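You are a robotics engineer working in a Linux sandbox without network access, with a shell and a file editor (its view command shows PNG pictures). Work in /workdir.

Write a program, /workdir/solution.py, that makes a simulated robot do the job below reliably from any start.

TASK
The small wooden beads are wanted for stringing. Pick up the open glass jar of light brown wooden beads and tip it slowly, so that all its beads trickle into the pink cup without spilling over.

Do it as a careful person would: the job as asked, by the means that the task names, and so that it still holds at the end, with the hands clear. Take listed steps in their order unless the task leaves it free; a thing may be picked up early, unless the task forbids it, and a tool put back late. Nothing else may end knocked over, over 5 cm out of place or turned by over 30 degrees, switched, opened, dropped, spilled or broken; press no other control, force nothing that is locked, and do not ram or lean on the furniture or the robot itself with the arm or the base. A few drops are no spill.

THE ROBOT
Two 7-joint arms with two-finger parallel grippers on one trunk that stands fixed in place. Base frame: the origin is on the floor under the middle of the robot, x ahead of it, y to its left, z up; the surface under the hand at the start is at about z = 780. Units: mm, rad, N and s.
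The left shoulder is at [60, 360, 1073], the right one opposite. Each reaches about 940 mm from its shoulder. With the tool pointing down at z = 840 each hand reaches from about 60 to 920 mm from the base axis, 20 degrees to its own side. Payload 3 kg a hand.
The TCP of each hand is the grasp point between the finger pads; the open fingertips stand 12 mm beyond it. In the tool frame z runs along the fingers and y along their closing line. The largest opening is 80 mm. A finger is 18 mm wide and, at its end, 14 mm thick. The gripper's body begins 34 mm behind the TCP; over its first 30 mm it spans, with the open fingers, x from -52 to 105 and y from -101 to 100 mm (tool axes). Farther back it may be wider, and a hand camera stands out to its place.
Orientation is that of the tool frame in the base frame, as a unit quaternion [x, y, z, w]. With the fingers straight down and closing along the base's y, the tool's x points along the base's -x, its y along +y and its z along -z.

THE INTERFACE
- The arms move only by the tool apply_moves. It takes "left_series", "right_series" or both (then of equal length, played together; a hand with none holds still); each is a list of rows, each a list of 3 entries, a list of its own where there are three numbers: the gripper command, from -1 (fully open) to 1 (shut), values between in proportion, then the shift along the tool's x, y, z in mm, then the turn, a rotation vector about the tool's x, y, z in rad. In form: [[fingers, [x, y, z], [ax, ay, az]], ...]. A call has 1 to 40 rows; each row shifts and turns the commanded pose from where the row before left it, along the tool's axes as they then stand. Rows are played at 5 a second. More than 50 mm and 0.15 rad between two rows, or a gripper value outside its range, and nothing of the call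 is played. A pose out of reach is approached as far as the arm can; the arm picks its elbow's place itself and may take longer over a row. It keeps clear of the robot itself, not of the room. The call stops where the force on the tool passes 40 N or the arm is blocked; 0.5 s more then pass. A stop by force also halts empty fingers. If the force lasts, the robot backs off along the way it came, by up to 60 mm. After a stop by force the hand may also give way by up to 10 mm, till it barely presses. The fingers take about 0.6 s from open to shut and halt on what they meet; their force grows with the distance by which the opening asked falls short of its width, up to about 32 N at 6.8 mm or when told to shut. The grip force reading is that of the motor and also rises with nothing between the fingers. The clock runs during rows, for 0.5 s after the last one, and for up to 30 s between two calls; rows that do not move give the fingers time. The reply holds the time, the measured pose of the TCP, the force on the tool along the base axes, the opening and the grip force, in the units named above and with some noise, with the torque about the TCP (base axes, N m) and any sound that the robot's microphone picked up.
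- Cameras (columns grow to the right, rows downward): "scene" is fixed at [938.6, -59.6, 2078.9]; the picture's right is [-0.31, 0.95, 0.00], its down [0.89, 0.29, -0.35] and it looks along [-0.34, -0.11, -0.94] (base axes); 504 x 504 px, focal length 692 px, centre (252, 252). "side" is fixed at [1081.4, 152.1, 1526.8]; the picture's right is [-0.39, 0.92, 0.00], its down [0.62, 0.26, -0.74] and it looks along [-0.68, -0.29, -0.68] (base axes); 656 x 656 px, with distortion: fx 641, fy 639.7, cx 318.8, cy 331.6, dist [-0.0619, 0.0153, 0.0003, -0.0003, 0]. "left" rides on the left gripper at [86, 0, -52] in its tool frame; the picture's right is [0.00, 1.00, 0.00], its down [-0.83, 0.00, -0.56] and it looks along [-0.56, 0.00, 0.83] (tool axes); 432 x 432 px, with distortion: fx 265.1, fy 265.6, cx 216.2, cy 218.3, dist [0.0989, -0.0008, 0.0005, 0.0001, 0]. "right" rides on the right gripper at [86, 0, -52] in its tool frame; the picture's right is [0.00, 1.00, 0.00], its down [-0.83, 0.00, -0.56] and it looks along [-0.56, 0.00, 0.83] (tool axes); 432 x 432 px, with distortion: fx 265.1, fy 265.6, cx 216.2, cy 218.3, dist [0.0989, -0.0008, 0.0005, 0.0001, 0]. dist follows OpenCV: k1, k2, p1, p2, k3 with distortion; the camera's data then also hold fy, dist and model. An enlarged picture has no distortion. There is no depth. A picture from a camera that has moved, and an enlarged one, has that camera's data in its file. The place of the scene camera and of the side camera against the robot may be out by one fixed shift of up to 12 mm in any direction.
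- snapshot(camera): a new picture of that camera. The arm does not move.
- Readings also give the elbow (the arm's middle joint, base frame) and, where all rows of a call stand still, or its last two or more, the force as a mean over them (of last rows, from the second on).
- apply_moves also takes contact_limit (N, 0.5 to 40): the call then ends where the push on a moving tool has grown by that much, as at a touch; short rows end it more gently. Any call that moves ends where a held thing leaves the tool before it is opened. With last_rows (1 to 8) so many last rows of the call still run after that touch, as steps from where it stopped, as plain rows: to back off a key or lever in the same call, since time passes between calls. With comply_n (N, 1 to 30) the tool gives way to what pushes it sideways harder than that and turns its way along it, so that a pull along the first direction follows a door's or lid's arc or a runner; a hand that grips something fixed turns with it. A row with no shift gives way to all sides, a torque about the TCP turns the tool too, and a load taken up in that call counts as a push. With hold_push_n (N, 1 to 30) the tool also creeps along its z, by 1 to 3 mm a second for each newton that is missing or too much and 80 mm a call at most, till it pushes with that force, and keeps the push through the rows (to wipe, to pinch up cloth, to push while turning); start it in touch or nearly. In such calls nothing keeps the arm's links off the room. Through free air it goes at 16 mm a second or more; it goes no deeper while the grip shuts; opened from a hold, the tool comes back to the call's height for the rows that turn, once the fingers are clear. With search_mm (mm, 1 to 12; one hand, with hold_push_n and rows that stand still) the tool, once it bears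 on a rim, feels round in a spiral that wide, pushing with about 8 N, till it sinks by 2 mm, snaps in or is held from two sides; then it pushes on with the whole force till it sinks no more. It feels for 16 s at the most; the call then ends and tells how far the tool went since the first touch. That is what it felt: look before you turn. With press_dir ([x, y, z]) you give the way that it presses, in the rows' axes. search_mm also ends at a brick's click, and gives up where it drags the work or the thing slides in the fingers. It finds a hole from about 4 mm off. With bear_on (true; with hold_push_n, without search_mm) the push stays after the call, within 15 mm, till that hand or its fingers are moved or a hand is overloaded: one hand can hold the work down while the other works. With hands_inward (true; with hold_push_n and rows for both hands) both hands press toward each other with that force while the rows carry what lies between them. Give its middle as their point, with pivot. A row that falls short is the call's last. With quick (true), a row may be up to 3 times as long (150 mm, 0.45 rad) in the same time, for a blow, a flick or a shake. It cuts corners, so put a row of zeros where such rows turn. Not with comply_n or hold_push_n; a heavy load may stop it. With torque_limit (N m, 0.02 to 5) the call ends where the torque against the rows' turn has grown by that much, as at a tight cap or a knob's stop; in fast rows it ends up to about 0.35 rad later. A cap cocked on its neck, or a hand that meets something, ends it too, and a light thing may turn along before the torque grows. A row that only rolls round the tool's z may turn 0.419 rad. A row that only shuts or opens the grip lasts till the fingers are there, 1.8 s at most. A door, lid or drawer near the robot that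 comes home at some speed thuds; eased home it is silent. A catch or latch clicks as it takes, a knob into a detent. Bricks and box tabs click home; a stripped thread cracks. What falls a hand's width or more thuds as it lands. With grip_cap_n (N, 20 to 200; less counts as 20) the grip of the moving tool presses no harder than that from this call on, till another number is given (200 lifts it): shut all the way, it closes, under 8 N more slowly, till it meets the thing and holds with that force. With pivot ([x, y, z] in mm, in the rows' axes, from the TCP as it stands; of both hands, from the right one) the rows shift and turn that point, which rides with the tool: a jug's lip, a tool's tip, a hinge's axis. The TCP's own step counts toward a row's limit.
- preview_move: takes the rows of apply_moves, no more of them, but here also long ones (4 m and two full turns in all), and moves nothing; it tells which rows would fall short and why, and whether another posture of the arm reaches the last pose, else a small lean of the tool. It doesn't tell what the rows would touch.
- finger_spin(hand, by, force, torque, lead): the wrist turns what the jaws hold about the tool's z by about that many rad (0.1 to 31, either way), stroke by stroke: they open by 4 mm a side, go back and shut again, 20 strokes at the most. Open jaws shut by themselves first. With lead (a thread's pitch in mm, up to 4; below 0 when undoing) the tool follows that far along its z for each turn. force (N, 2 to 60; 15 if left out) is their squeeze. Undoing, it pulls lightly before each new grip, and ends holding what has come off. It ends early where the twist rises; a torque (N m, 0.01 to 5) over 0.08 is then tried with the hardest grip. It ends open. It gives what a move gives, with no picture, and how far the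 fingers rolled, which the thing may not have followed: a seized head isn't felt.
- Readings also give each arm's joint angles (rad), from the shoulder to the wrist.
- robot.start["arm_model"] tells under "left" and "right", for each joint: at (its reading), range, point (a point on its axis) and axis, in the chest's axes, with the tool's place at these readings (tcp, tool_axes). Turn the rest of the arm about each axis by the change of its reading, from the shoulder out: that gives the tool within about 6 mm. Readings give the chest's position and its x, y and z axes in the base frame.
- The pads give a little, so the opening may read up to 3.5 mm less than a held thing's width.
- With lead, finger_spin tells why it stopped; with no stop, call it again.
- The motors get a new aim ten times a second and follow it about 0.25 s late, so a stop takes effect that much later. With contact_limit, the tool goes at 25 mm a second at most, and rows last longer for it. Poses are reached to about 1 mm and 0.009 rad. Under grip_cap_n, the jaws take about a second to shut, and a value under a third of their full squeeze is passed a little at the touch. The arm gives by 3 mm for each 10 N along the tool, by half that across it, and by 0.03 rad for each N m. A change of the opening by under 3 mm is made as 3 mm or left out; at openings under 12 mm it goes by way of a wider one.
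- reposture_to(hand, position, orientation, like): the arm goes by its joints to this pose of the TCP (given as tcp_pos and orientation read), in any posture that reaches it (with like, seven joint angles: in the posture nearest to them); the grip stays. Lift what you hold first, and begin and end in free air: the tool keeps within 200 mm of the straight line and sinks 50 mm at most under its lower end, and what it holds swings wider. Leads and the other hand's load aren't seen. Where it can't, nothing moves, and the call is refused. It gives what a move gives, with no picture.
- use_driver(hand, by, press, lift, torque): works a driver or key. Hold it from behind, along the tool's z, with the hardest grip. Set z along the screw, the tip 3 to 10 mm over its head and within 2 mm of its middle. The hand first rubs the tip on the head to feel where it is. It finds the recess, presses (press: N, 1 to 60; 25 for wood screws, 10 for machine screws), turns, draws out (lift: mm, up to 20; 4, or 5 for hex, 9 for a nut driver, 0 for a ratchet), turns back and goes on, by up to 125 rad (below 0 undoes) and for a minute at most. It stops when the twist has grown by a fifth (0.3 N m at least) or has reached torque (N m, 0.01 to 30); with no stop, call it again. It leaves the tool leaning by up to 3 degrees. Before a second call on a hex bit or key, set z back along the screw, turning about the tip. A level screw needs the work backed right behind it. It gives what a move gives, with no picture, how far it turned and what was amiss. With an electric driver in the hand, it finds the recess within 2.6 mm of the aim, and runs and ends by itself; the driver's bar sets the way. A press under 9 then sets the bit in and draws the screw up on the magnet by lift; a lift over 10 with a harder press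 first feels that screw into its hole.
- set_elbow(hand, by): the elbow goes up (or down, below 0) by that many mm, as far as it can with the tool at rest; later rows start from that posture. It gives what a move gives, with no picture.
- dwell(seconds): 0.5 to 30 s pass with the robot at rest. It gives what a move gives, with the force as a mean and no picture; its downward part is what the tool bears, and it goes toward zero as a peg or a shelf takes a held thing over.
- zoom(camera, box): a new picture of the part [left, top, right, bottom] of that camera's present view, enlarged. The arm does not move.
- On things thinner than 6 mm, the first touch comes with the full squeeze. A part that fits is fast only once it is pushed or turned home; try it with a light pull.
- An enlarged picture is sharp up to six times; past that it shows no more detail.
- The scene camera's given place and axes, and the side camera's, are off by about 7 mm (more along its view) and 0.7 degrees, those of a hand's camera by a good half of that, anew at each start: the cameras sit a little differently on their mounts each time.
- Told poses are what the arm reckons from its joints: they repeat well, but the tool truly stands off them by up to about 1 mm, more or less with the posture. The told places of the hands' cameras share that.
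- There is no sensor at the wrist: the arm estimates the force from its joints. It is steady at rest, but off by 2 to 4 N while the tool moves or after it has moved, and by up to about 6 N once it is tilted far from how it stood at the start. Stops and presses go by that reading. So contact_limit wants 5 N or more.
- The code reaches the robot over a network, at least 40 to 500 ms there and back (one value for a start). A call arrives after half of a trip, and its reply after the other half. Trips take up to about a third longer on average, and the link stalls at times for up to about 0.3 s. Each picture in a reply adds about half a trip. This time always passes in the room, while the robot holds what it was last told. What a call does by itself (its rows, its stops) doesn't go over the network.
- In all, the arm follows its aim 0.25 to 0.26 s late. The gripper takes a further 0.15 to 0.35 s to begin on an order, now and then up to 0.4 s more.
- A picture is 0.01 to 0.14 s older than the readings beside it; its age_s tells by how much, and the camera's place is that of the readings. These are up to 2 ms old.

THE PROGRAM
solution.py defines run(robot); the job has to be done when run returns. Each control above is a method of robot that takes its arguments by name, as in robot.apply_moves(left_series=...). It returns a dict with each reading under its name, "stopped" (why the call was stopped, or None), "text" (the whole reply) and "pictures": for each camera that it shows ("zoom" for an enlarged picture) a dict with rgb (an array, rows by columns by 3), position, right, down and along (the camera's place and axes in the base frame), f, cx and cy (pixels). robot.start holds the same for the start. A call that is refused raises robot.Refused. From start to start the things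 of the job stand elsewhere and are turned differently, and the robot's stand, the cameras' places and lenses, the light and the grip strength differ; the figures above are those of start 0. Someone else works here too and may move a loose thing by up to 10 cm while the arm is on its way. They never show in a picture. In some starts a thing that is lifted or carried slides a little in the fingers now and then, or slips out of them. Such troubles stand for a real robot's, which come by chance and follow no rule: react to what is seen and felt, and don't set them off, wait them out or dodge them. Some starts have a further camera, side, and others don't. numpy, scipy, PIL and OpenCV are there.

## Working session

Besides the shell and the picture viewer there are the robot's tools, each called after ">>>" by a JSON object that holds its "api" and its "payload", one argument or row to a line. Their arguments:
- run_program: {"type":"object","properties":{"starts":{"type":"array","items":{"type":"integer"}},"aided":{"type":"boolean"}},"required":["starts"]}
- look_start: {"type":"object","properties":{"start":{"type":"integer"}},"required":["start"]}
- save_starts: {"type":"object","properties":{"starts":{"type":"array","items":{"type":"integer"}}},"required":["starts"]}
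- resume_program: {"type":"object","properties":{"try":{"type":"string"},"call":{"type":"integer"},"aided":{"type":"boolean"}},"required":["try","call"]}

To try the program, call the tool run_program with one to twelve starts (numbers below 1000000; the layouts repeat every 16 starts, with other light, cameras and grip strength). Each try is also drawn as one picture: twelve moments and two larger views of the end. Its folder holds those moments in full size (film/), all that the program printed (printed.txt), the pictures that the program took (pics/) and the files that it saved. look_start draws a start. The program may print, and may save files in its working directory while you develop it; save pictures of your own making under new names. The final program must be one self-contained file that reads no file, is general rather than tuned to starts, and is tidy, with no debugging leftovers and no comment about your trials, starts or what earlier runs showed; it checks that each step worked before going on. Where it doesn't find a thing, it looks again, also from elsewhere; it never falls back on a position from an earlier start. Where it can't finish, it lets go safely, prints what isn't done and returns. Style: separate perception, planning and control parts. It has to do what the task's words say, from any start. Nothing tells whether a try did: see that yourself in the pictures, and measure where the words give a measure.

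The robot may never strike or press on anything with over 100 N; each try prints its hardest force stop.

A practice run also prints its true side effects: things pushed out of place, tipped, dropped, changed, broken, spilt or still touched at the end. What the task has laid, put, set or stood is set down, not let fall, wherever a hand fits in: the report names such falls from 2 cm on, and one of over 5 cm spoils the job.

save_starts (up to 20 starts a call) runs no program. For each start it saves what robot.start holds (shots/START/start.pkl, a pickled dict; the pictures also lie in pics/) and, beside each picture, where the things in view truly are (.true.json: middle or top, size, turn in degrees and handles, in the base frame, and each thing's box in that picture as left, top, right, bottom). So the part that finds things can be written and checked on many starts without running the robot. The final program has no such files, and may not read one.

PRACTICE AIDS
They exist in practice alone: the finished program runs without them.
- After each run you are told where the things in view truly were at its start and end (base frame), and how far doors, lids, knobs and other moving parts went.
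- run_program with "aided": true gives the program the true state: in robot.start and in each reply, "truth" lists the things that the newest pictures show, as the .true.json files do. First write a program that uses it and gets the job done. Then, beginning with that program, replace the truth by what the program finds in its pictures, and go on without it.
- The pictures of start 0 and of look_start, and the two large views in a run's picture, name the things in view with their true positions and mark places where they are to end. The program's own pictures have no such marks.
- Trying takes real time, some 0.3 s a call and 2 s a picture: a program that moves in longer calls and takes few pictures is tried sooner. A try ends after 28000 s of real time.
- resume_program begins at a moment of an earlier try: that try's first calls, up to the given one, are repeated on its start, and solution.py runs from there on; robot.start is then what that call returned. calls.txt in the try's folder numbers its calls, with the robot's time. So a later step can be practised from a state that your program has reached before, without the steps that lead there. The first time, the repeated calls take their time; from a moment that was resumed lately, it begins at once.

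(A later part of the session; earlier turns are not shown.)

```bash
cd /workdir && ls && wc -l src/*.py && cat src/a_head.py src/b_see.py
```

```text
base0.py
build.sh
dev.py
kin0.py
lib.py
mont.py
pics
runs
shots
sm.sh
solution.py
src
start0
t_common.py
t_log.py
view
z_dev.py
   71 src/a_head.py
  177 src/b_see.py
   45 src/c_see2.py
   75 src/d_ring.py
   42 src/e_room.py
  239 src/f_plan.py
   96 src/g_ctl.py
  283 src/h_job.py
 1028 total
"""Pours the wooden beads from their open jar into the pink cup and stands the jar back.

The left hand takes the jar from the side with its camera on top, so that the camera
sees into the jar's mouth and watches the grip and the cup while the jar is tipped.
Lengths are in mm, angles in rad unless a name says otherwise; places are in the base frame.
"""
import itertools
from collections import namedtuple

import cv2
import numpy as np
from scipy import ndimage
from scipy.optimize import least_squares, minimize
from scipy.spatial.transform import Rotation

UP = np.array([0.0, 0.0, 1.0])
TABLE_Z = 780.0

JAR_RADIUS, JAR_HEIGHT, LIP_RADIUS = 36.0, 98.0, 27.5
JAR_PROFILE = ([0.0, 72.0, 84.0, JAR_HEIGHT], [JAR_RADIUS, JAR_RADIUS, 30.0, 29.5])
COLLAR_HEIGHT, COLLAR_RADIUS, COLLAR_HALF_WIDTH = 82.3, 28.5, 1.4  # the shiny band at the foot of the jar's neck
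CUP_HEIGHT, CUP_FOOT_RADIUS, CUP_RIM_RADIUS = 75.0, 31.0, 41.5


class Trouble(Exception):
    """A step failed in a way that the program cannot mend."""


class Pose(namedtuple("Pose", "pos rot")):
    """A rigid placement; a @ b composes two of them."""

    def __matmul__(self, other):
        return Pose(self.pos + self.rot @ other.pos, self.rot @ other.rot)

    def inverse(self):
        return Pose(-self.rot.T @ self.pos, self.rot.T)

    def apply(self, points):
        return np.asarray(points) @ self.rot.T + self.pos

    def shifted(self, offset):
        return Pose(self.pos + offset, self.rot)


def turn(vector):
    return Rotation.from_rotvec(vector).as_matrix()


def turn_vector(matrix):
    return Rotation.from_matrix(matrix).as_rotvec()


def level(heading):
    """The horizontal unit vector of a heading."""
    return np.array([np.cos(heading), np.sin(heading), 0.0])


def on_table(xy, height=0.0):
    return np.array([xy[0], xy[1], TABLE_Z + height])


def unit_circle(count):
    angles = np.linspace(0.0, 2 * np.pi, count, endpoint=False)
    return np.stack([np.cos(angles), np.sin(angles), np.zeros(count)], axis=-1)


def grid_offsets(reach, step):
    """Horizontal offsets on a square grid, within reach of the origin."""
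    ticks = np.arange(-np.floor(reach / step), np.floor(reach / step) + 1) * step
    offsets = np.array([(x, y, 0.0) for x in ticks for y in ticks])
    return offsets[np.linalg.norm(offsets, axis=1) <= reach + 1e-6]


# ----------------------------------------------------------------------------------------
# Perception
# ----------------------------------------------------------------------------------------

WORK_AREA = ((250.0, 1050.0), (-520.0, 450.0))

# Edges of a fingertip as the hand camera sees them: tool x, distance from the pad's face, tool z.
FINGER_EDGES = np.array([
    [[7.9, 2.0, 10.9], [7.9, 13.5, 10.9]],
    [[8.8, 9.3, 8.0], [8.8, 9.25, -4.5]],
    [[8.7, 14.25, 8.0], [8.7, 14.3, -4.5]],
    [[7.0, 8.0, -5.4], [-7.5, 8.0, -5.4]],
    [[-8.6, 0.8, -5.1], [-8.6, 7.2, -5.1]],
    [[-8.7, 0.0, -4.5], [-8.7, 0.0, 1.0]],
])


class View:
    """A picture with its camera; shift corrects the camera's told place."""

    def __init__(self, picture, shift=np.zeros(3)):
        self.rgb = picture["rgb"].astype(np.float32)
        self.size = np.array(self.rgb.shape[1::-1])
        self.origin = np.asarray(picture["position"], float) + shift
        self.axes = np.array([picture["right"], picture["down"], picture["along"]], float)
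        self.focal = np.array([picture["f"], picture.get("fy", picture["f"])], float)
        self.centre = np.array([picture["cx"], picture["cy"]], float) - 0.5
        self.dist = np.array(picture.get("dist", np.zeros(5)), float)
        self.log_layers = {}

    def project(self, points):
        """Pixels of points; what lies far outside the view gets a pixel far outside."""
        local = (np.asarray(points) - self.origin) @ self.axes.T
        depth = np.maximum(local[..., 2], 1e-3)
        x, y = local[..., 0] / depth, local[..., 1] / depth
        k1, k2, p1, p2, k3 = self.dist
        r2 = np.minimum(x * x + y * y, 2.0)
        radial = 1 + r2 * (k1 + r2 * (k2 + r2 * k3))
        xy = np.minimum(np.abs(x * y), 1.0) * np.sign(x * y)
        bent = np.stack([x * radial + 2 * p1 * xy + p2 * (r2 + 2 * np.minimum(x * x, 2.0)),
                         y * radial + 2 * p2 * xy + p1 * (r2 + 2 * np.minimum(y * y, 2.0))], axis=-1)
        pixels = np.clip(bent * self.focal + self.centre, -1e4, 1e4)
        return np.where(local[..., 2:] > 1.0, pixels, -1e4)

    def rays(self, pixels):
        flat = ((np.asarray(pixels, float) - self.centre) / self.focal).reshape(-1, 1, 2)
        flat = cv2.undistortPoints(flat, np.eye(3), self.dist).reshape(-1, 2)
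        return np.column_stack([flat, np.ones(len(flat))]) @ self.axes

    def on_plane(self, pixels, z):
        """Where the pixels' rays meet a level plane (or several, along a new middle axis)."""
        rays = self.rays(pixels)[:, None, :]
        reach = (np.atleast_1d(z) - self.origin[2]) / np.minimum(rays[..., 2], -1e-3)
        return self.origin + rays * reach[..., None]

    def holds(self, pixels, margin=0.0):
        return ((pixels >= margin) & (pixels <= self.size - 1 - margin)).all(axis=-1)

    def pixels_per_mm(self, point):
        return self.focal[0] / max((np.asarray(point) - self.origin) @ self.axes[2], 1.0)

    def chroma(self, weights, blur):
        """A colour contrast that doesn't depend on brightness."""
        rgb = cv2.GaussianBlur(self.rgb, (0, 0), blur)
        return rgb @ np.array(weights, np.float32) / (rgb.sum(axis=2) + 30.0)

    def warmth(self, blur=0.7):
        """Wood is warm; glass rims, metal and the robot are not."""
        return self.chroma((1, 0, -1), blur)

    def pinkness(self, blur=0.8):
        """Pink against the colour of the wood in the same picture."""
        pink = self.chroma((1, -2, 1), blur)
        wood = (self.warmth() > 0.05) & (np.abs(pink) < 0.06)
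        return pink - (np.median(pink[wood]) if wood.mean() > 0.03 else 0.0)

    def woodiness(self):
        return (self.warmth(1.0) > 0.04) & (np.abs(self.pinkness(1.0)) < 0.06)

    def edge_strength(self, pixels, normals, blur, full):
        """0 to 1: how much the colour changes across each pixel along its normal (full counts as strong)."""
        if blur not in self.log_layers:
            self.log_layers[blur] = cv2.split(cv2.GaussianBlur(np.log(self.rgb + 25.0), (0, 0), 0.8 * blur))
        steps = [read_pixels(layer, pixels + blur * normals, 0.0) - read_pixels(layer, pixels - blur * normals, 0.0)
                 for layer in self.log_layers[blur]]
        return np.tanh(np.linalg.norm(steps, axis=0) / full) * self.holds(pixels, blur)

    def outline_mask(self, points):
        """The pixels inside the convex outline of points."""
        mask = np.zeros(self.rgb.shape[:2], np.uint8)
        pixels = self.project(points)
        pixels = pixels[(np.abs(pixels) < 1e4).all(axis=1)]
        if len(pixels) > 2:
            cv2.fillConvexPoly(mask, cv2.convexHull(np.round(pixels * 8).astype(np.int32)), 1, shift=3)
        return mask > 0


def read_pixels(image, pixels, outside=np.nan):
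    return ndimage.map_coordinates(image, [pixels[..., 1], pixels[..., 0]], order=1, cval=outside)


def round_body(heights, radii, count=24):
    """Points on a body of revolution that stands at the origin."""
    return np.vstack([unit_circle(count) * r + UP * h for h, r in zip(heights, radii)])


def cup_body(xy):
    return on_table(xy) + round_body([0.0, CUP_HEIGHT], [CUP_FOOT_RADIUS, CUP_RIM_RADIUS])


def jar_body(jar, slack=0.0):
    return jar.apply(round_body(JAR_PROFILE[0], np.array(JAR_PROFILE[1]) + slack))


def standing_jar(xy, heading=0.0):
    """The jar's pose: origin under its foot, z along its axis, x away from the hand that takes it."""
    return Pose(on_table(xy), turn(UP * heading))


def unit_normals(run):
    return run[..., ::-1] * [1, -1] / np.maximum(np.linalg.norm(run, axis=-1, keepdims=True), 1e-9)


def climb(score, starts, step):
    """The best of the local maxima of score near starts, as (place, score)."""
    simplex = np.vstack([np.zeros(len(starts[0])), np.eye(len(starts[0]))]) * step
    fits = [minimize(lambda place: -score(place), start, method="Nelder-Mead",
                     options={"initial_simplex": start + simplex, "xatol": 0.05, "fatol": 1e-3}) for start in starts]
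    best = min(fits, key=lambda fit: fit.fun)
    return best.x, float(-best.fun)


def measure_camera_shift(view, tool, opening):
    """How far the hand camera truly sits from its told place (tool axes), from the fingertips' edges."""
    along = np.linspace(0.0, 1.0, 8)[:, None, None]
    points = (FINGER_EDGES[:, 0] * (1 - along) + FINGER_EDGES[:, 1] * along).reshape(-1, 3)
    tangents = np.tile(FINGER_EDGES[:, 1] - FINGER_EDGES[:, 0], (len(along), 1))
    sides = [np.array([1.0, side, 1.0]) for side in (-1, 1)]
    points = np.vstack([(points + [0, opening / 2, 0]) * side for side in sides])
    tangents = np.vstack([tangents * side for side in sides])
    normals = unit_normals(view.project(tool.apply(points + 0.05 * tangents)) - view.project(tool.apply(points)))

    def score(shifts, blur):
        pixels = view.project(tool.apply(points - np.reshape(shifts, (-1, 1, 3))))
        return view.edge_strength(pixels, normals, blur, 0.5).mean(axis=1)

    across, depth = np.arange(-12.0, 12.1, 1.0), np.arange(-20.0, 20.1, 2.0)
    shifts = np.array(list(itertools.product(across, across, depth))) @ view.axes @ tool.rot
    scores = np.concatenate([score(part, 2.0) for part in np.array_split(shifts, 8)])
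    return climb(lambda shift: score(shift, 1.0)[0], shifts[np.argsort(-scores)[:4]], 1.0)


def bead_map(view, plane_z, corner, cells, step):
    """How strongly each cell of a level grid looks like a heap of wooden beads."""
    xs, ys = (corner[k] + step * np.arange(cells[k]) for k in range(2))
    points = np.stack([*np.meshgrid(xs, ys, indexing="ij"), np.full(cells, plane_z)], axis=-1)
    pixels = view.project(points)
    blur = max(0.3, 0.5 * step * view.pixels_per_mm(points.mean(axis=(0, 1))) - 0.3)
    light = read_pixels(cv2.GaussianBlur(np.log(view.rgb.mean(axis=2) + 20.0), (0, 0), blur), pixels, 0.0)
    brown = read_pixels(view.woodiness().astype(np.float32), pixels, 0.0) > 0.5
    brown = ndimage.binary_erosion(ndimage.binary_closing(brown), iterations=2)
    gx, gy = np.gradient(light, step)
    xx, yy, xy = (ndimage.gaussian_filter(g * brown, 4.0 / step) for g in (gx * gx, gy * gy, gx * gy))
    grain_free = (xx + yy) / 2 - np.hypot((xx - yy) / 2, xy)
    return ndimage.gaussian_filter(np.sqrt(np.maximum(grain_free, 0.0)), 10.0 / step), points


def bead_heaps(view, count=3):
    """The likeliest places of a jar of wooden beads in a view, as (strength, xy), best first."""
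    step = 2.0
    cells = [int((high - low) / step) for low, high in WORK_AREA]
    strength, points = bead_map(view, TABLE_Z + 50.0, [low for low, _ in WORK_AREA], cells, step)
    peaks = np.argwhere((strength == ndimage.maximum_filter(strength, 31)) & (strength > 0.004))
    heaps = [(float(strength[i, j]), points[i, j, :2]) for i, j in peaks]
    return sorted(heaps, key=lambda heap: -heap[0])[:count]
```

```bash
cd /workdir && cat src/c_see2.py src/d_ring.py
```

```text
def cup_misfit(rays, xy):
    """How far each ray (as its points at the cup's heights) passes outside a cup that stands at xy."""
    radii = np.linspace(CUP_FOOT_RADIUS, CUP_RIM_RADIUS, rays.shape[1])
    return (np.linalg.norm(rays[..., :2] - xy, axis=-1) - radii).min(axis=1)


def fit_cup(view, blob, near):
    """Fits the cup's outline to a pink blob; gives xy and the share of the outline that agrees."""
    contour = max(cv2.findContours(blob.astype(np.uint8), cv2.RETR_EXTERNAL, cv2.CHAIN_APPROX_NONE)[0], key=len)
    edge = contour[::max(1, len(contour) // 240), 0].astype(float)
    edge = edge[view.holds(edge, 2.0)]
    if len(edge) < 20:
        return near, 0.0
    rays = view.on_plane(edge, TABLE_Z + np.linspace(0.0, CUP_HEIGHT, 26))
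    tries = near + grid_offsets(60.0, 4.0)[:, :2]
    misfits = np.array([cup_misfit(rays[::3], xy) for xy in tries])
    xy = tries[np.argmin(np.square(np.clip(misfits, -6.0, 12.0)).sum(axis=1))]
    xy = least_squares(lambda place: cup_misfit(rays, place), xy, loss="cauchy", f_scale=1.5).x
    tolerance = 2.5 + 1.5 / view.pixels_per_mm(on_table(xy))
    agreeing = np.abs(cup_misfit(rays, xy)) < tolerance
    offsets = rays[agreeing][..., :2] - xy
    nearest = (np.linalg.norm(offsets, axis=-1) - np.linspace(CUP_FOOT_RADIUS, CUP_RIM_RADIUS, 26)).argmin(axis=1)
    touch = offsets[np.arange(len(offsets)), nearest]
    sectors = np.unique(np.floor(np.arctan2(touch[:, 1], touch[:, 0]) / (np.pi / 12)))
    model = view.outline_mask(cup_body(xy))
    within = (blob & ndimage.binary_dilation(model, iterations=3)).sum() / blob.sum()
    return xy, (len(sectors) / 24.0 if within > 0.9 and (blob & model).sum() > 0.25 * model.sum() else 0.0)


def find_cup(view):
    """The pink cup in a view, as (xy, share of its outline seen), or None."""
    pinkness = view.pinkness()
    labels, count = ndimage.label(ndimage.binary_opening(pinkness > 0.055, iterations=1))
    found = []
    for index in range(1, count + 1):
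        blob = labels == index
        if blob.sum() < 150 or np.median(pinkness[blob]) > 0.33:
            continue
        middle = view.on_plane([ndimage.center_of_mass(blob)[::-1]], TABLE_Z + 0.6 * CUP_HEIGHT)[0, 0]
        area = blob.sum() / view.pixels_per_mm(middle) ** 2
        if area > 1200 and all(low < middle[k] < high for k, (low, high) in enumerate(WORK_AREA)):
            found.append(fit_cup(view, blob, middle[:2]))
    return max((fit for fit in found if fit[1] > 0.3), key=lambda fit: fit[1], default=None)


COLLAR = unit_circle(48) * COLLAR_RADIUS + UP * COLLAR_HEIGHT
# The jar's sharp circles: radius, height, the contrast that counts as strong, weight.
JAR_EDGES = ((27.3, 83.6, 0.4, 0.4), (29.8, 81.0, 0.4, 0.35), (27.4, JAR_HEIGHT, 0.12, 0.25))


def loop_normals(pixels):
    return unit_normals(np.roll(pixels, -1, axis=-2) - np.roll(pixels, 1, axis=-2))


def collar_score(view, warmth, collars):
    """0 to 1: how well a cold band between warm wood or beads follows each loop of points."""
    pixels = view.project(collars)
    depth = np.maximum((collars - view.origin) @ view.axes[2], 1.0)
    reach = (1.4 * COLLAR_HALF_WIDTH * view.focal[0] / depth + 1.5)[..., None] * loop_normals(pixels)
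    beside = np.minimum(read_pixels(warmth, pixels + reach, -1.0), read_pixels(warmth, pixels - reach, -1.0))
    return np.tanh(np.maximum(beside - read_pixels(warmth, pixels, 1.0), 0.0) / 0.04).mean(axis=-1)


def jar_edge_score(view, jars, blur):
    """0 to 1 for each pose of the jar: how well the picture's edges run along the jar's circles."""
    positions, rotations = np.array([jar.pos for jar in jars]), np.array([jar.rot.T for jar in jars])
    total = 0.0
    for radius, height, full, weight in JAR_EDGES:
        pixels = view.project((unit_circle(72) * radius + UP * height) @ rotations + positions[:, None])
        normals = loop_normals(pixels)
        strength = (view.edge_strength(pixels, normals, blur, full)
                    - view.edge_strength(pixels, normals[..., ::-1] * [1, -1], blur, full))
        seen = view.holds(pixels, blur).sum(axis=-1)
        total += weight * np.maximum(strength, 0.0).sum(axis=-1) / np.maximum(seen, 40)
    return total


def find_standing_jar(view, near, reach):
    """The open jar upright on the table within reach of near, by its collar: (xy, score) or None."""
    scale = view.pixels_per_mm(on_table(near, COLLAR_HEIGHT))
    warmth = view.warmth(np.clip(0.6 * scale, 0.7, 2.0))
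    places = on_table(near) + grid_offsets(reach, 1.5)
    scores = np.concatenate([collar_score(view, warmth, part[:, None] + COLLAR[::2])
                             for part in np.array_split(places, 1 + len(places) // 4000)])
    xy, score = climb(lambda place: collar_score(view, warmth, on_table(place) + COLLAR),
                      places[np.argsort(-scores)[:3], :2], 1.0)
    return (xy, score) if score > 0.3 else None


def slid_hold(hold, slide):
    """The jar's pose in the tool after its collar moved (along the tool's x, y, z) and it pivoted between the pads."""
    collar = hold.apply(UP * COLLAR_HEIGHT)
    pivot = turn([0.0, np.radians(slide[3]), 0.0])
    return Pose(collar + slide[:3] - pivot @ collar, pivot) @ hold


def measure_hold(view, tool, hold, span, gain):
    """The jar's pose in the tool, with the score of its edges.

    The search goes span mm about hold, which is kept unless another pose scores better by gain.
    """
    def score(slides, blur):
        doubt = np.linalg.norm(np.array(slides) * [0.003, 0.008, 0.003, 0.006], axis=1)
        return jar_edge_score(view, [tool @ slid_hold(hold, slide) for slide in slides], blur) - np.minimum(doubt, 0.08)

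    ticks = np.arange(-span, span + 0.1, 1.5)
    slides = np.array(list(itertools.product(ticks, [0.0], ticks, ticks[::4] - ticks[::4].mean())))
    starts = np.vstack([np.zeros(4), slides[np.argsort(-score(slides, 2.5))[:5]]])
    slide, best = climb(lambda slide: score([slide], 1.5)[0], starts, 0.7)
    present = score([np.zeros(4)], 1.5)[0]
    return (slid_hold(hold, slide), best) if best > present + gain else (hold, present)


def beads_left(view, jar):
    """The area in mm2 of what looks like beads inside the held jar, seen against the room above the table."""
    inside = view.outline_mask(jar_body(jar, -2.0))
    beads = ndimage.binary_opening((view.warmth(1.0) > 0.13) & inside, iterations=3)
    return beads.sum() / view.pixels_per_mm(jar.apply(UP * JAR_HEIGHT / 2)) ** 2
```

```bash
cd /workdir && cat src/e_room.py src/f_plan.py
```

```text
class Room:
    """Heights of the things on the table: space is free wherever some view sees wood through it."""

    STEP = 10.0
    CORNER = np.array([WORK_AREA[0][0], WORK_AREA[1][0], TABLE_Z + 5.0])
    CELLS = (80, 97, 13)
    FAR = 150.0

    def __init__(self):
        self.points = self.CORNER + self.STEP * np.moveaxis(np.indices(self.CELLS), 0, -1)
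        self.free = np.zeros(self.CELLS, bool)
        self.covered = np.zeros(self.CELLS, int)
        self.distance = np.full(self.CELLS, self.FAR)

    def add(self, view, doubt, jar):
        """Takes in a view whose aim may be off by doubt; the jar's points mark beads that could pass for the table."""
        other = ndimage.binary_opening(~view.woodiness(), iterations=2) | view.outline_mask(jar)
        pixels = view.project(self.points)
        seen = view.holds(pixels)
        depth = np.maximum((self.points - view.origin) @ view.axes[2], 1.0)
        gap = read_pixels(ndimage.distance_transform_edt(~other), pixels, 0.0) * depth / view.focal[0]
        self.free |= seen & (gap > doubt)
        self.covered += seen

    def settle(self, loose):
        """Works out the distances, leaving out the loose things (xy, radius) that are tracked one by one."""
        filled = ~self.free & (self.covered >= 2)
        for xy, radius in loose:
            filled &= np.linalg.norm(self.points[..., :2] - xy, axis=-1) > radius
        standing = ndimage.binary_dilation(filled[..., :2].all(axis=2), iterations=1)
        filled = np.logical_or.accumulate(filled[..., ::-1], axis=2)[..., ::-1] & standing[..., None]
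        if filled.any():
            self.distance = np.minimum(ndimage.distance_transform_edt(~filled, self.STEP), self.FAR)
        return filled.sum(axis=2) * self.STEP

    def clearance(self, points):
        index = (points - self.CORNER) / self.STEP
        within = np.clip(index, 0, np.array(self.CELLS) - 1)
        beyond = np.linalg.norm(index - within, axis=-1) * self.STEP
        return np.hypot(ndimage.map_coordinates(self.distance, np.moveaxis(within, -1, 0), order=1), beyond)


# ----------------------------------------------------------------------------------------
# Planning
# ----------------------------------------------------------------------------------------

GRIP_HEIGHT, GRIP_SHORT, GRIP_PITCH = 62.0, 6.0, np.radians(15.0)
# Where the hand stops to look on its way to the jar: (back from the grip, above it).
APPROACH = ((200.0, 230.0), (160.0, 100.0), (115.0, 25.0), (62.0, 0.0))
SIDE_POSTURE = np.array([0.1, 0.5, 0.1, 2.0, 1.8, 1.1, 0.5])
CARRY_HEIGHT = 40.0
LAST_TILT_DEG = 150.0
# The low point of the jar's lip over the tilt: how far short of the cup's middle, how high over the table.
LIP_TILTS_DEG = (0.0, 25.0, 45.0, 60.0, 75.0, 90.0, 105.0, 125.0, 150.0)
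LIP_SHORT = (78.0, 62.0, 42.0, 24.0, 14.0, 12.0, 12.0, 10.0, 5.0)
LIP_HEIGHT = (138.0, 134.0, 127.0, 119.0, 109.0, 98.0, 91.0, 90.0, 93.0)


def box_points(centre, half, axes=np.eye(3), step=9.0):
    """Points on the faces of a box."""
    ticks = [np.linspace(-h, h, int(2 * h / step) + 2) for h in half]
    points = np.array(list(itertools.product(*ticks)))
    return np.array(centre) + points[np.isclose(np.abs(points), half).any(axis=1)] @ axes


HAND_POINTS = np.vstack([
    box_points((0, 0, -67), (28, 102, 33)),
    box_points((-41, 0, -52), (11, 17, 20)),
    box_points((92, 0, -61), (14, 14, 12), np.array([[0, 1, 0], [-0.83, 0, -0.56], [-0.56, 0, 0.83]])),
    box_points((0, 0, -115), (25, 102, 15), step=14.0),
    round_body(np.arange(-205.0, -99.0, 15.0), [48.0] * 8, 16),
    *[box_points((0, side * 45, 3), (9, 7, 9)) for side in (-1, 1)],
    *[box_points((0, side * 55, -20), (10, 11, 14)) for side in (-1, 1)],
])
JAR_POINTS = round_body(np.linspace(0, JAR_HEIGHT, 15), np.interp(np.linspace(0, JAR_HEIGHT, 15), *JAR_PROFILE))


def planned_hold():
    """The jar's pose in the tool as it is taken: from the side, the fingers dipping a little."""
    fingers = np.array([np.cos(GRIP_PITCH), 0.0, -np.sin(GRIP_PITCH)])
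    closing = np.array([0.0, -1.0, 0.0])
    tool_in_jar = Pose(np.array([-GRIP_SHORT, 0.0, GRIP_HEIGHT]),
                       np.column_stack([np.cross(closing, fingers), closing, fingers]))
    return tool_in_jar.inverse()


def approach_pose(xy, heading, back=0.0, above=0.0):
    return (standing_jar(xy, heading) @ planned_hold().inverse()).shifted(UP * above - level(heading) * back)


def between(start, goal, shares):
    swing = turn_vector(goal.rot @ start.rot.T)
    return [Pose(start.pos + (goal.pos - start.pos) * share, turn(swing * share) @ start.rot) for share in shares]


def gap(start, goal):
    """The distance and the angle from one pose to another."""
    return np.linalg.norm(goal.pos - start.pos), np.linalg.norm(turn_vector(goal.rot @ start.rot.T))


def subdivide(poses, step=35.0, swing=0.2):
    """The path through poses in steps no longer than given."""
    path = [poses[0]]
    for goal in poses[1:]:
        distance, angle = gap(path[-1], goal)
        count = int(np.ceil(max(distance / step, angle / swing, 1.0)))
        path += between(path[-1], goal, np.arange(1, count + 1) / count)
    return path


def cup_clearance(points, xy):
    height = points[..., 2] - TABLE_Z
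    wall = np.interp(height, [0.0, CUP_HEIGHT], [CUP_FOOT_RADIUS, CUP_RIM_RADIUS])
    outside, above = np.linalg.norm(points[..., :2] - xy, axis=-1) - wall, height - CUP_HEIGHT
    return np.minimum(np.maximum(outside, above), 0.0) + np.hypot(np.maximum(outside, 0.0), np.maximum(above, 0.0))


class Arm:
    """Kinematics of one arm; it follows a path with the least joint motion, as its controller does."""

    STRAIGHT_ELBOW, STRAIGHT_WRIST = 0.47, 0.0
    LINK_RADIUS = 70.0

    def __init__(self, start, side):
        model = start["arm_model"][side]
        chest = Pose(np.array(start["chest position"], float), np.array(start["chest axes"], float).T)
        self.rest = np.array(model["at"], float)
        self.limits = np.array(model["range"], float)
        self.limits[3, 0], self.limits[5, 0] = self.STRAIGHT_ELBOW, self.STRAIGHT_WRIST
        self.points = chest.apply(model["point"])
        axes = np.array(model["axis"], float) @ chest.rot.T
        self.axes = axes / np.linalg.norm(axes, axis=1, keepdims=True)
        self.tool = chest @ Pose(np.array(model["tcp"], float), np.array(model["tool_axes"], float).T)

    def bearing(self, xy):
        """The heading from the shoulder to a place."""
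        return np.arctan2(xy[1] - self.points[0, 1], xy[0] - self.points[0, 0])

    def forward(self, joints):
        """The tool's pose, and a point on each joint's axis with that axis."""
        link, points, axes = Pose(np.zeros(3), np.eye(3)), [], []
        for point, axis, spin in zip(self.points, self.axes, turn(self.axes * (joints - self.rest)[:, None])):
            points.append(link.apply(point))
            axes.append(link.rot @ axis)
            link = link @ Pose(point - spin @ point, spin)
        return link @ self.tool, np.array(points), np.array(axes)

    def solve(self, goal, joints, rounds=8):
        """Joint angles near the given ones that reach goal, or None."""
        for _ in range(rounds):
            tool, points, axes = self.forward(joints)
            error = np.concatenate([(goal.pos - tool.pos) / 300.0, turn_vector(goal.rot @ tool.rot.T)])
            size = np.linalg.norm(error)
            if size < 3e-3:
                return joints
            jacobian = np.vstack([np.cross(axes, tool.pos - points).T / 300.0, axes.T])
            step = np.linalg.solve(jacobian @ jacobian.T + 1e-3 * np.eye(6), error * min(1.0, 0.4 / size))
            joints = np.clip(joints + jacobian.T @ step, *self.limits.T)
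        return None

    def follow(self, path, joints):
        """The joint angles along a path, or None where it leaves the arm's reach."""
        track = []
        for goal in path:
            joints = self.solve(goal, joints)
            if joints is None:
                return None
            track.append(joints)
        return np.array(track)

    def margin(self, track):
        return np.minimum(track - self.limits[:, 0], self.limits[:, 1] - track).min()

    def spine(self, joints):
        """Points along the forearm and the wrist."""
        tool, points, _ = self.forward(joints)
        return np.vstack([np.linspace(points[3], points[4], 6), tool.apply([[0.0, 0.0, -220.0]])])


class Pour(namedtuple("Pour", "heading skew swing rise")):
    """A way to tip the jar over the cup.

    The hand starts along heading and the jar tips toward heading + skew. That direction
    swings on by swing as the tilt grows, so that the wrist's roll does most of the work.
    rise lifts the early part over things that stand near.
    """

    def jar_pose(self, cup, tilt_deg):
        heading = self.heading + self.swing * np.clip((tilt_deg - 30.0) / (LAST_TILT_DEG - 30.0), 0.0, 1.0)
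        toward = level(heading + self.skew)
        rot = turn(np.cross(UP, toward) * np.radians(tilt_deg)) @ turn(UP * heading)
        height = np.interp(tilt_deg, LIP_TILTS_DEG, LIP_HEIGHT) + np.interp(tilt_deg, [20.0, 90.0], [self.rise, 0.0])
        lip = on_table(cup, height) - toward * np.interp(tilt_deg, LIP_TILTS_DEG, LIP_SHORT)
        return Pose(lip - rot @ (level(self.skew) * LIP_RADIUS + UP * JAR_HEIGHT), rot)


def carry_stops(start, goal):
    """Up first or down last, so that the way between two poses is level."""
    height = max(start.pos[2], goal.pos[2])
    return [start, start.shifted(UP * (height - start.pos[2])), goal.shifted(UP * (height - goal.pos[2])), goal]


class Planner:
    """Chooses among ways to take, tip and stand the jar, by room to the things and to the joints' limits."""

    GOOD_MERIT = 4.0

    def __init__(self, arm, room):
        self.arm, self.room = arm, room

    def rate(self, stops, joints, cup, hold=None):
        """The merit, 0 to 5, of a path of the tool; 0 where it won't do."""
        path = subdivide(stops)
        shape = HAND_POINTS if hold is None else np.vstack([HAND_POINTS, hold.apply(JAR_POINTS)])
        points = np.array([pose.apply(shape) for pose in path])
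        known = min(cup_clearance(points, cup).min() + (0.0 if hold is None else 6.0),
                    points[:, :len(HAND_POINTS), 2].min() - TABLE_Z + 12.0)
        track = self.arm.follow(path, joints) if known > 10.0 else None
        if track is None:
            return 0.0
        spine = np.array([self.arm.spine(joints) for joints in track[::2]])
        known = min(known, cup_clearance(spine, cup).min() - Arm.LINK_RADIUS)
        margin = self.arm.margin(track)
        if known < 10.0 or margin < 0.08:
            return 0.0
        mapped = self.room.clearance(points[:, ::3])
        room = min(mapped.min(), self.room.clearance(spine).min() - Arm.LINK_RADIUS)
        self.note = (round(known), round(room), round(margin, 2))
        return (min(known / 20.0, 1.0) + 2.0 * np.clip(room / 25.0, 0.0, 1.0) + min(margin / 0.4, 1.0)
                + np.exp(-200.0 * (mapped < 5.0).mean()))

    def grasp(self, jar, cup):
        """The hand's heading for taking the jar, and the arm's posture at the first look."""
        options = []
        for offset_deg in np.arange(-100.0, -9.0, 5.0):
            heading = self.arm.bearing(jar) + np.radians(offset_deg)
            stops = [approach_pose(jar, heading, *stop) for stop in (*APPROACH, (0.0, 0.0), (0.0, CARRY_HEIGHT))]
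            posture = self.arm.solve(stops[0], SIDE_POSTURE, rounds=60)
            if posture is not None:
                merit = self.rate(stops, posture, cup) * (1.0 - abs(offset_deg + 42.0) / 1000.0)
                options.append((merit, (heading, posture), self.note))
        return self.best(options, "there is no way to take the jar from the side")

    def pour(self, tool, joints, hold, cup):
        """A way to carry the held jar to the cup and tip it."""
        options = []
        for rise in (0.0, 45.0, 90.0):
            for offset, skew, swing in itertools.product((-20, -35, -50, -65, -80), (-25, -35, -45, -55, -65),
                                                         (-10, -35, -60, -85, -110)):
                pour = Pour(self.arm.bearing(cup) + np.radians(offset), np.radians(skew), np.radians(swing), rise)
                tilts = [pour.jar_pose(cup, tilt) @ hold.inverse() for tilt in np.linspace(0.0, LAST_TILT_DEG, 20)]
                merit = self.rate(carry_stops(tool, tilts[0]) + tilts[1:], joints, cup, hold)
                options.append((merit * (1.0 - (rise + abs(skew + 45) - swing / 10) / 1000.0), pour, self.note))
            if max(option[0] for option in options) > self.GOOD_MERIT:
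                break
        return self.best(options, "there is no way to tip the jar over the cup")

    def place(self, tool, joints, hold, cup, home):
        """The jar's pose on the table, as near to its pose at home as there is room."""
        options = []
        for offset in sorted(grid_offsets(90.0, 22.0), key=np.linalg.norm):
            for veer in np.radians([0.0, -15.0, 15.0]):
                jar = Pose(home.pos + offset, turn(UP * veer) @ home.rot)
                down = jar @ hold.inverse()
                merit = self.rate(carry_stops(tool, down.shifted(UP * CARRY_HEIGHT)) + [down], joints, cup, hold)
                options.append((merit * (1.0 - np.linalg.norm(offset) / 200.0 - abs(veer) / 3.0), jar, self.note))
            if max(option[0] for option in options) > self.GOOD_MERIT / 2:
                break
        return self.best(options, "there is no room to stand the jar back")

    note = None

    @staticmethod
    def best(options, complaint):
        merit, choice, note = max(options, key=lambda option: option[0], default=(0.0, None, None))
        print("   merit", round(merit, 2), note)
        if merit <= 0.0:
            raise Trouble(complaint)
        return choice
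```

```bash
cd /workdir && cat src/g_ctl.py src/h_job.py
```

```text
# ----------------------------------------------------------------------------------------
# Control
# ----------------------------------------------------------------------------------------

OPEN, SHUT = -1.0, 1.0
TOUCH_N = 7.0
MAX_ROWS = 40


class Hand:
    """One arm with its gripper and its camera."""

    def __init__(self, robot, side):
        self.robot, self.side = robot, side
        self.reading = robot.start
        self.fingers = OPEN
        self.camera_shifts = []

    @property
    def tool(self):
        return Pose(np.array(self.reading[f"{self.side}_tcp_pos"], float),
                    Rotation.from_quat(self.reading[f"{self.side}_orientation"]).as_matrix())

    @property
    def joints(self):
        return np.array(self.reading[f"{self.side}_joint angles"], float)

    @property
    def opening(self):
        return self.reading[f"{self.side}_gripper_width"]

    def play(self, steps, **limits):
        rows = [[self.fingers, step.pos.tolist(), turn_vector(step.rot).tolist()] for step in steps]
        self.reading = self.robot.apply_moves(**{f"{self.side}_series": rows}, **limits)
        return self.reading["stopped"]

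    def follow(self, stops, step=25.0, swing=0.08, **limits):
        """Moves through stops, a row at least for each; tells whether the last one was reached."""
        path = subdivide([self.tool, *stops], step, swing)[1:]
        for part in np.array_split(np.arange(len(path)), int(np.ceil(len(path) / MAX_ROWS))):
            poses = [self.tool, *(path[index] for index in part)]
            if self.play([a.inverse() @ b for a, b in zip(poses, poses[1:])], **limits) or not self.is_at(poses[-1]):
                return False
        return True

    def is_at(self, pose):
        distance, angle = gap(self.tool, pose)
        return distance < 4.0 and angle < 0.04

    def reposture(self, goal, like):
        self.reading = self.robot.reposture_to(hand=self.side, position=goal.pos.tolist(), like=like.tolist(),
                                               orientation=Rotation.from_matrix(goal.rot).as_quat().tolist())
        return self.is_at(goal)

    def set_fingers(self, command):
        self.fingers = command
        self.play([Pose(np.zeros(3), np.eye(3))] * 4)

    def dwell(self, seconds):
        self.reading = self.robot.dwell(seconds=seconds)

    def calibrate(self, picture):
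        """Adds a measure of the camera's true place, from a picture of the open fingers."""
        shift, score = measure_camera_shift(View(picture), self.tool, self.opening)
        if score > 0.55:
            self.camera_shifts.append(shift)

    def camera_shift(self):
        return self.tool.rot @ np.median(self.camera_shifts or [np.zeros(3)], axis=0)


class Cameras:
    """Takes pictures and turns them into views."""

    def __init__(self, robot, hands):
        self.robot = robot
        self.hands = {hand.side: hand for hand in hands}
        self.fixed = [name for name in ("scene", "side") if name in robot.start["pictures"]]

    def view(self, camera, picture):
        return View(picture, self.hands[camera].camera_shift()) if camera in self.hands else View(picture)

    def look(self, camera, calibrate=False):
        picture = self.robot.snapshot(camera=camera)["pictures"][camera]
        if calibrate:
            self.hands[camera].calibrate(picture)
        return self.view(camera, picture)

    def close_up(self, camera, view, point, span):
        """An enlarged view, span mm wide, around a point that the camera's view shows."""
        half = np.clip(span * view.pixels_per_mm(point) / 2, 30.0, view.size.min() / 2)
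        middle = np.clip(view.project(point), half, view.size - half)
        box = [int(edge) for edge in (*(middle - half), *(middle + half))]
        return self.view(camera, self.robot.zoom(camera=camera, box=box)["pictures"]["zoom"])


class Dropped(Trouble):
    """The jar left the fingers."""


class Job:
    """The steps of the job, with what is known of the jar and the cup."""

    LOOKOUT = Pose(np.array([380.0, -430.0, 1230.0]), turn(UP * np.radians(50.0)) @ np.diag([-1.0, 1.0, -1.0]))
    CHECK_TILTS_DEG = (30.0, 52.0, 68.0, 80.0, 92.0, 104.0, 116.0, 128.0, 140.0, LAST_TILT_DEG)
    TRICKLE_FROM_DEG = 68.0
    CUP_IN_VIEW_DEG = (20.0, 95.0)
    MOVED, FARTHEST_MOVE = 15.0, 140.0

    def __init__(self, robot):
        self.robot = robot
        self.hand, self.watcher = Hand(robot, "left"), Hand(robot, "right")
        self.cameras = Cameras(robot, (self.hand, self.watcher))
        self.room = Room()
        self.planner = Planner(Arm(robot.start, "left"), self.room)
        self.jar = self.cup = None  # where they stand
        self.home = None  # the jar's pose where it was first taken
        self.hold = None  # the jar's pose in the tool, while it is held
        self.pour, self.pour_cup, self.tilt_deg = None, None, 0.0
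        self.poured = self.emptied = False

    def do(self):
        self.survey()
        for _ in range(5):
            try:
                self.take_jar()
                if not self.poured:
                    self.empty_jar()
                self.stand_back()
                break
            except Dropped:
                print("The jar slipped out of the fingers; looking for it.")
                self.withdraw()
                self.locate_jar()
        else:
            raise Trouble("the jar keeps slipping out of the fingers")
        self.check_end()

    # Looking

    def survey(self):
        """Finds the jar and the cup, and maps what else stands on the table."""
        for hand in (self.hand, self.watcher):
            hand.calibrate(self.robot.start["pictures"][hand.side])
        views = [(name, self.cameras.view(name, picture)) for name, picture in self.robot.start["pictures"].items()]
        if not self.watcher.follow([self.LOOKOUT], step=40.0, swing=0.13):
            raise Trouble("the right hand did not reach its lookout")
        views.append(("right", self.cameras.look("right", calibrate=True)))
        views += [(name, self.cameras.look(name)) for name in self.cameras.fixed]
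        self.locate_cup()
        self.locate_jar()
        for name, view in views:
            self.map_view(name, view)

    def map_view(self, camera, view):
        self.room.add(view, 18.0 if camera in self.cameras.fixed else 8.0, jar_body(standing_jar(self.jar), 15.0))
        self.room.settle([(self.jar, JAR_RADIUS + 30.0), (self.cup, CUP_RIM_RADIUS + 22.0)])

    def locate_cup(self):
        for camera in ("right", *self.cameras.fixed, "left"):
            found = find_cup(self.cameras.look(camera))
            if found:
                self.cup = found[0]
                return
        raise Trouble("the pink cup was not found")

    def locate_jar(self):
        if self.jar is not None and self.track_jar(self.cameras.look("left")) is not None:
            return
        for camera in (*self.cameras.fixed, "right", "left"):
            view = self.cameras.look(camera)
            for _, heap in bead_heaps(view):
                if np.linalg.norm(heap - self.cup) > CUP_RIM_RADIUS + 15.0:
                    close_up = self.cameras.close_up(camera, view, on_table(heap, 70.0), 220.0)
                    found = find_standing_jar(close_up, heap, 55.0)
                    if found:
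                        self.jar = found[0]
                        return
        raise Trouble("the open jar was not found standing on the table")

    def sight_cup(self, view, share):
        """Where a view shows the cup, if it is near its last place and that share of its outline is seen."""
        found = find_cup(view)
        if found and found[1] >= share and np.linalg.norm(found[0] - self.cup) < self.FARTHEST_MOVE:
            return found[0]
        return None

    def cup_stays(self, view=None):
        """Checks the cup's place and takes a better one from the left hand's view, which is the nearest."""
        seen = self.sight_cup(view, 0.45) if view and self.tilt_deg < self.CUP_IN_VIEW_DEG[1] else None
        if seen is not None and np.linalg.norm(seen - self.cup) < self.MOVED:
            self.cup = seen
            return True
        if seen is None:
            seen = self.sight_cup(self.cameras.look("right"), 0.6)
        if seen is None:
            return not self.CUP_IN_VIEW_DEG[0] < self.tilt_deg < self.CUP_IN_VIEW_DEG[1]
        if np.linalg.norm(seen - self.cup) < self.MOVED:
            return True
        self.cup = seen
        return False

    def track_jar(self, view):
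        """Measures the standing jar anew; gives how far it is from where it was thought to be, or None."""
        found = find_standing_jar(view, self.jar, self.FARTHEST_MOVE)
        if not found:
            return None
        moved = np.linalg.norm(found[0] - self.jar)
        self.jar = found[0]
        return moved

    def check_grip(self):
        if self.hold is not None and ("left the tool" in str(self.hand.reading["stopped"])
                                      or abs(self.hand.opening - 2 * JAR_RADIUS) > 6.0):
            self.jar, self.hold = (self.hand.tool @ self.hold).pos[:2], None
            raise Dropped("the jar left the fingers")

    def track_hold(self):
        """Checks that the jar is held and measures how it sits; gives the hand's view."""
        self.check_grip()
        view = self.cameras.look("left")
        self.hold, score = measure_hold(view, self.hand.tool, self.hold, 7.5, 0.07)
        if score < 0.28:
            self.hold, _ = measure_hold(view, self.hand.tool, self.hold, 21.0, 0.1)
        return view

    # Moving

    def go(self, stops, complaint, **options):
        reached = self.hand.follow(stops, **options)
        self.check_grip()
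        if not reached:
            raise Trouble(complaint)

    def take_jar(self):
        for _ in range(6):
            if self.approach() and self.grip():
                return
            self.withdraw()
            self.locate_cup()
            self.locate_jar()
        raise Trouble("the jar could not be taken")

    def approach(self):
        """Brings the open fingers round the jar, looking on the way; fails if something has been moved."""
        heading, posture = self.planner.grasp(self.jar, self.cup)
        if not self.hand.reposture(approach_pose(self.jar, heading, *APPROACH[0]), posture):
            raise Trouble("the left hand did not reach the jar's side")
        for index, stop in enumerate((*APPROACH[1:], (0.0, 0.0))):
            view = self.cameras.look("left", calibrate=index < 2 and self.home is None)
            moved = self.track_jar(view)
            if moved is None or moved > (3 * self.MOVED if index == 0 else self.MOVED) or not self.cup_stays():
                return False
            if index < 2:
                self.map_view("left", view)
            limits = {"step": 8.0, "contact_limit": TOUCH_N} if stop == (0.0, 0.0) else {}
            if not self.hand.follow([approach_pose(self.jar, heading, *stop)], **limits):
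                return False
        moved = self.track_jar(self.cameras.look("left"))
        self.heading = heading
        return moved is not None and moved < 6.0

    def grip(self):
        """Shuts the fingers on the jar and lifts it a little; fails if they don't meet it."""
        self.hand.set_fingers(SHUT)
        if abs(self.hand.opening - 2 * JAR_RADIUS) > 4.0:
            return False
        self.home = self.home or standing_jar(self.jar, self.heading)
        self.hold, _ = measure_hold(self.cameras.look("left"), self.hand.tool, planned_hold(), 3.0, 0.0)
        self.go([self.hand.tool.shifted(UP * CARRY_HEIGHT)], "the jar could not be lifted", step=8.0)
        self.track_hold()
        return True

    def withdraw(self):
        """Opens the fingers and draws the hand back and up, clear of the jar."""
        self.hold = None
        if self.hand.fingers != OPEN:
            self.hand.set_fingers(OPEN)
        tool = self.hand.tool
        away = -tool.rot[:, 2] * [1.0, 1.0, 0.0] if self.tilt_deg < 20.0 else np.zeros(3)
        rise = TABLE_Z + GRIP_HEIGHT + APPROACH[0][1] - tool.pos[2]
        self.tilt_deg = 0.0
        if rise > 10.0:
            self.go([tool.shifted(away * 65.0 + UP * 5.0), tool.shifted(away * 170.0 + UP * rise)],
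                    "the left hand could not draw back")

    def pour_pose(self, tilt_deg):
        return self.pour.jar_pose(self.pour_cup, tilt_deg) @ self.hold.inverse()

    def tilt_to(self, goal_deg, rate_deg):
        """Tips the jar by rate_deg a row."""
        tilts = np.linspace(self.tilt_deg, goal_deg, int(np.ceil(abs(goal_deg - self.tilt_deg) / rate_deg)) + 1)
        self.tilt_deg = goal_deg
        self.go([self.pour_pose(tilt) for tilt in tilts], "the jar could not be tipped", step=12.0, swing=0.12)

    def empty_jar(self):
        for _ in range(5):
            self.cup_stays()
            self.pour = self.planner.pour(self.hand.tool, self.hand.joints, self.hold, self.cup)
            self.pour_cup = self.cup
            if not self.cup_stays():
                continue
            self.go(carry_stops(self.hand.tool, self.pour_pose(0.0))[1:], "the jar could not be carried to the cup",
                    step=16.0)
            self.poured = self.trickle()
            self.tilt_to(0.0, 3.0)
            self.track_hold()
            if self.poured:
                return
            self.locate_cup()
        raise Trouble("the cup does not stay in its place")

    def trickle(self):
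        """Tips the jar in stages until it is empty; breaks off if the cup has been moved."""
        for tilt_deg in self.CHECK_TILTS_DEG:
            if not self.cup_stays(self.track_hold()):
                return False
            self.pour_cup = self.cup
            self.tilt_to(tilt_deg, 2.0 if tilt_deg <= self.TRICKLE_FROM_DEG else 0.8)
        for _ in range(3):
            self.hand.dwell(1.5)
            self.emptied = beads_left(self.track_hold(), self.hand.tool @ self.hold) < 20.0
            if self.emptied:
                break
            self.tilt_to(LAST_TILT_DEG - 20.0, 2.0)
            self.tilt_to(LAST_TILT_DEG, 2.0)
        return True

    def stand_back(self):
        """Stands the jar where it was taken and lets go."""
        self.cup_stays()
        jar = self.planner.place(self.hand.tool, self.hand.joints, self.hold, self.cup, self.home)
        above = (jar @ self.hold.inverse()).shifted(UP * CARRY_HEIGHT)
        self.go(carry_stops(self.hand.tool, above)[1:], "the jar could not be carried back", step=16.0)
        self.set_down(jar)

    def set_down(self, jar):
        self.track_hold()
        self.go([(jar @ self.hold.inverse()).shifted(UP * 10.0)], "the jar could not be lowered", step=8.0)
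        self.track_hold()
        down = jar @ self.hold.inverse()
        for _ in range(3):
            self.hand.follow([down.shifted(-UP * 3.0)], step=1.5, contact_limit=TOUCH_N)
            self.check_grip()
            if self.hand.tool.pos[2] < down.pos[2] + 2.5:
                break
        self.jar = jar.pos[:2]
        self.withdraw()

    def check_end(self):
        if not self.emptied:
            raise Trouble("some beads seem to be left in the jar")
        if self.track_jar(self.cameras.look("left")) is None:
            raise Trouble("the emptied jar is not seen standing on the table")
        self.cameras.look("right")

    def give_up(self):
        """Stands a held jar on the table and clears the hand, as far as that can be done."""
        if self.hold is not None:
            if self.tilt_deg > 0.0:
                self.tilt_to(0.0, 3.0)
            self.stand_back()
        else:
            self.withdraw()


def run(robot):
    job = Job(robot)
    try:
        job.do()
        print("Done: the beads are in the pink cup and the empty jar stands on the table.")
    except (Trouble, robot.Refused) as trouble:
        print(f"Not done: {trouble}.")
        try:
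            job.give_up()
        except (Trouble, robot.Refused) as further:
            print(f"The hand could not be cleared: {further}.")
```

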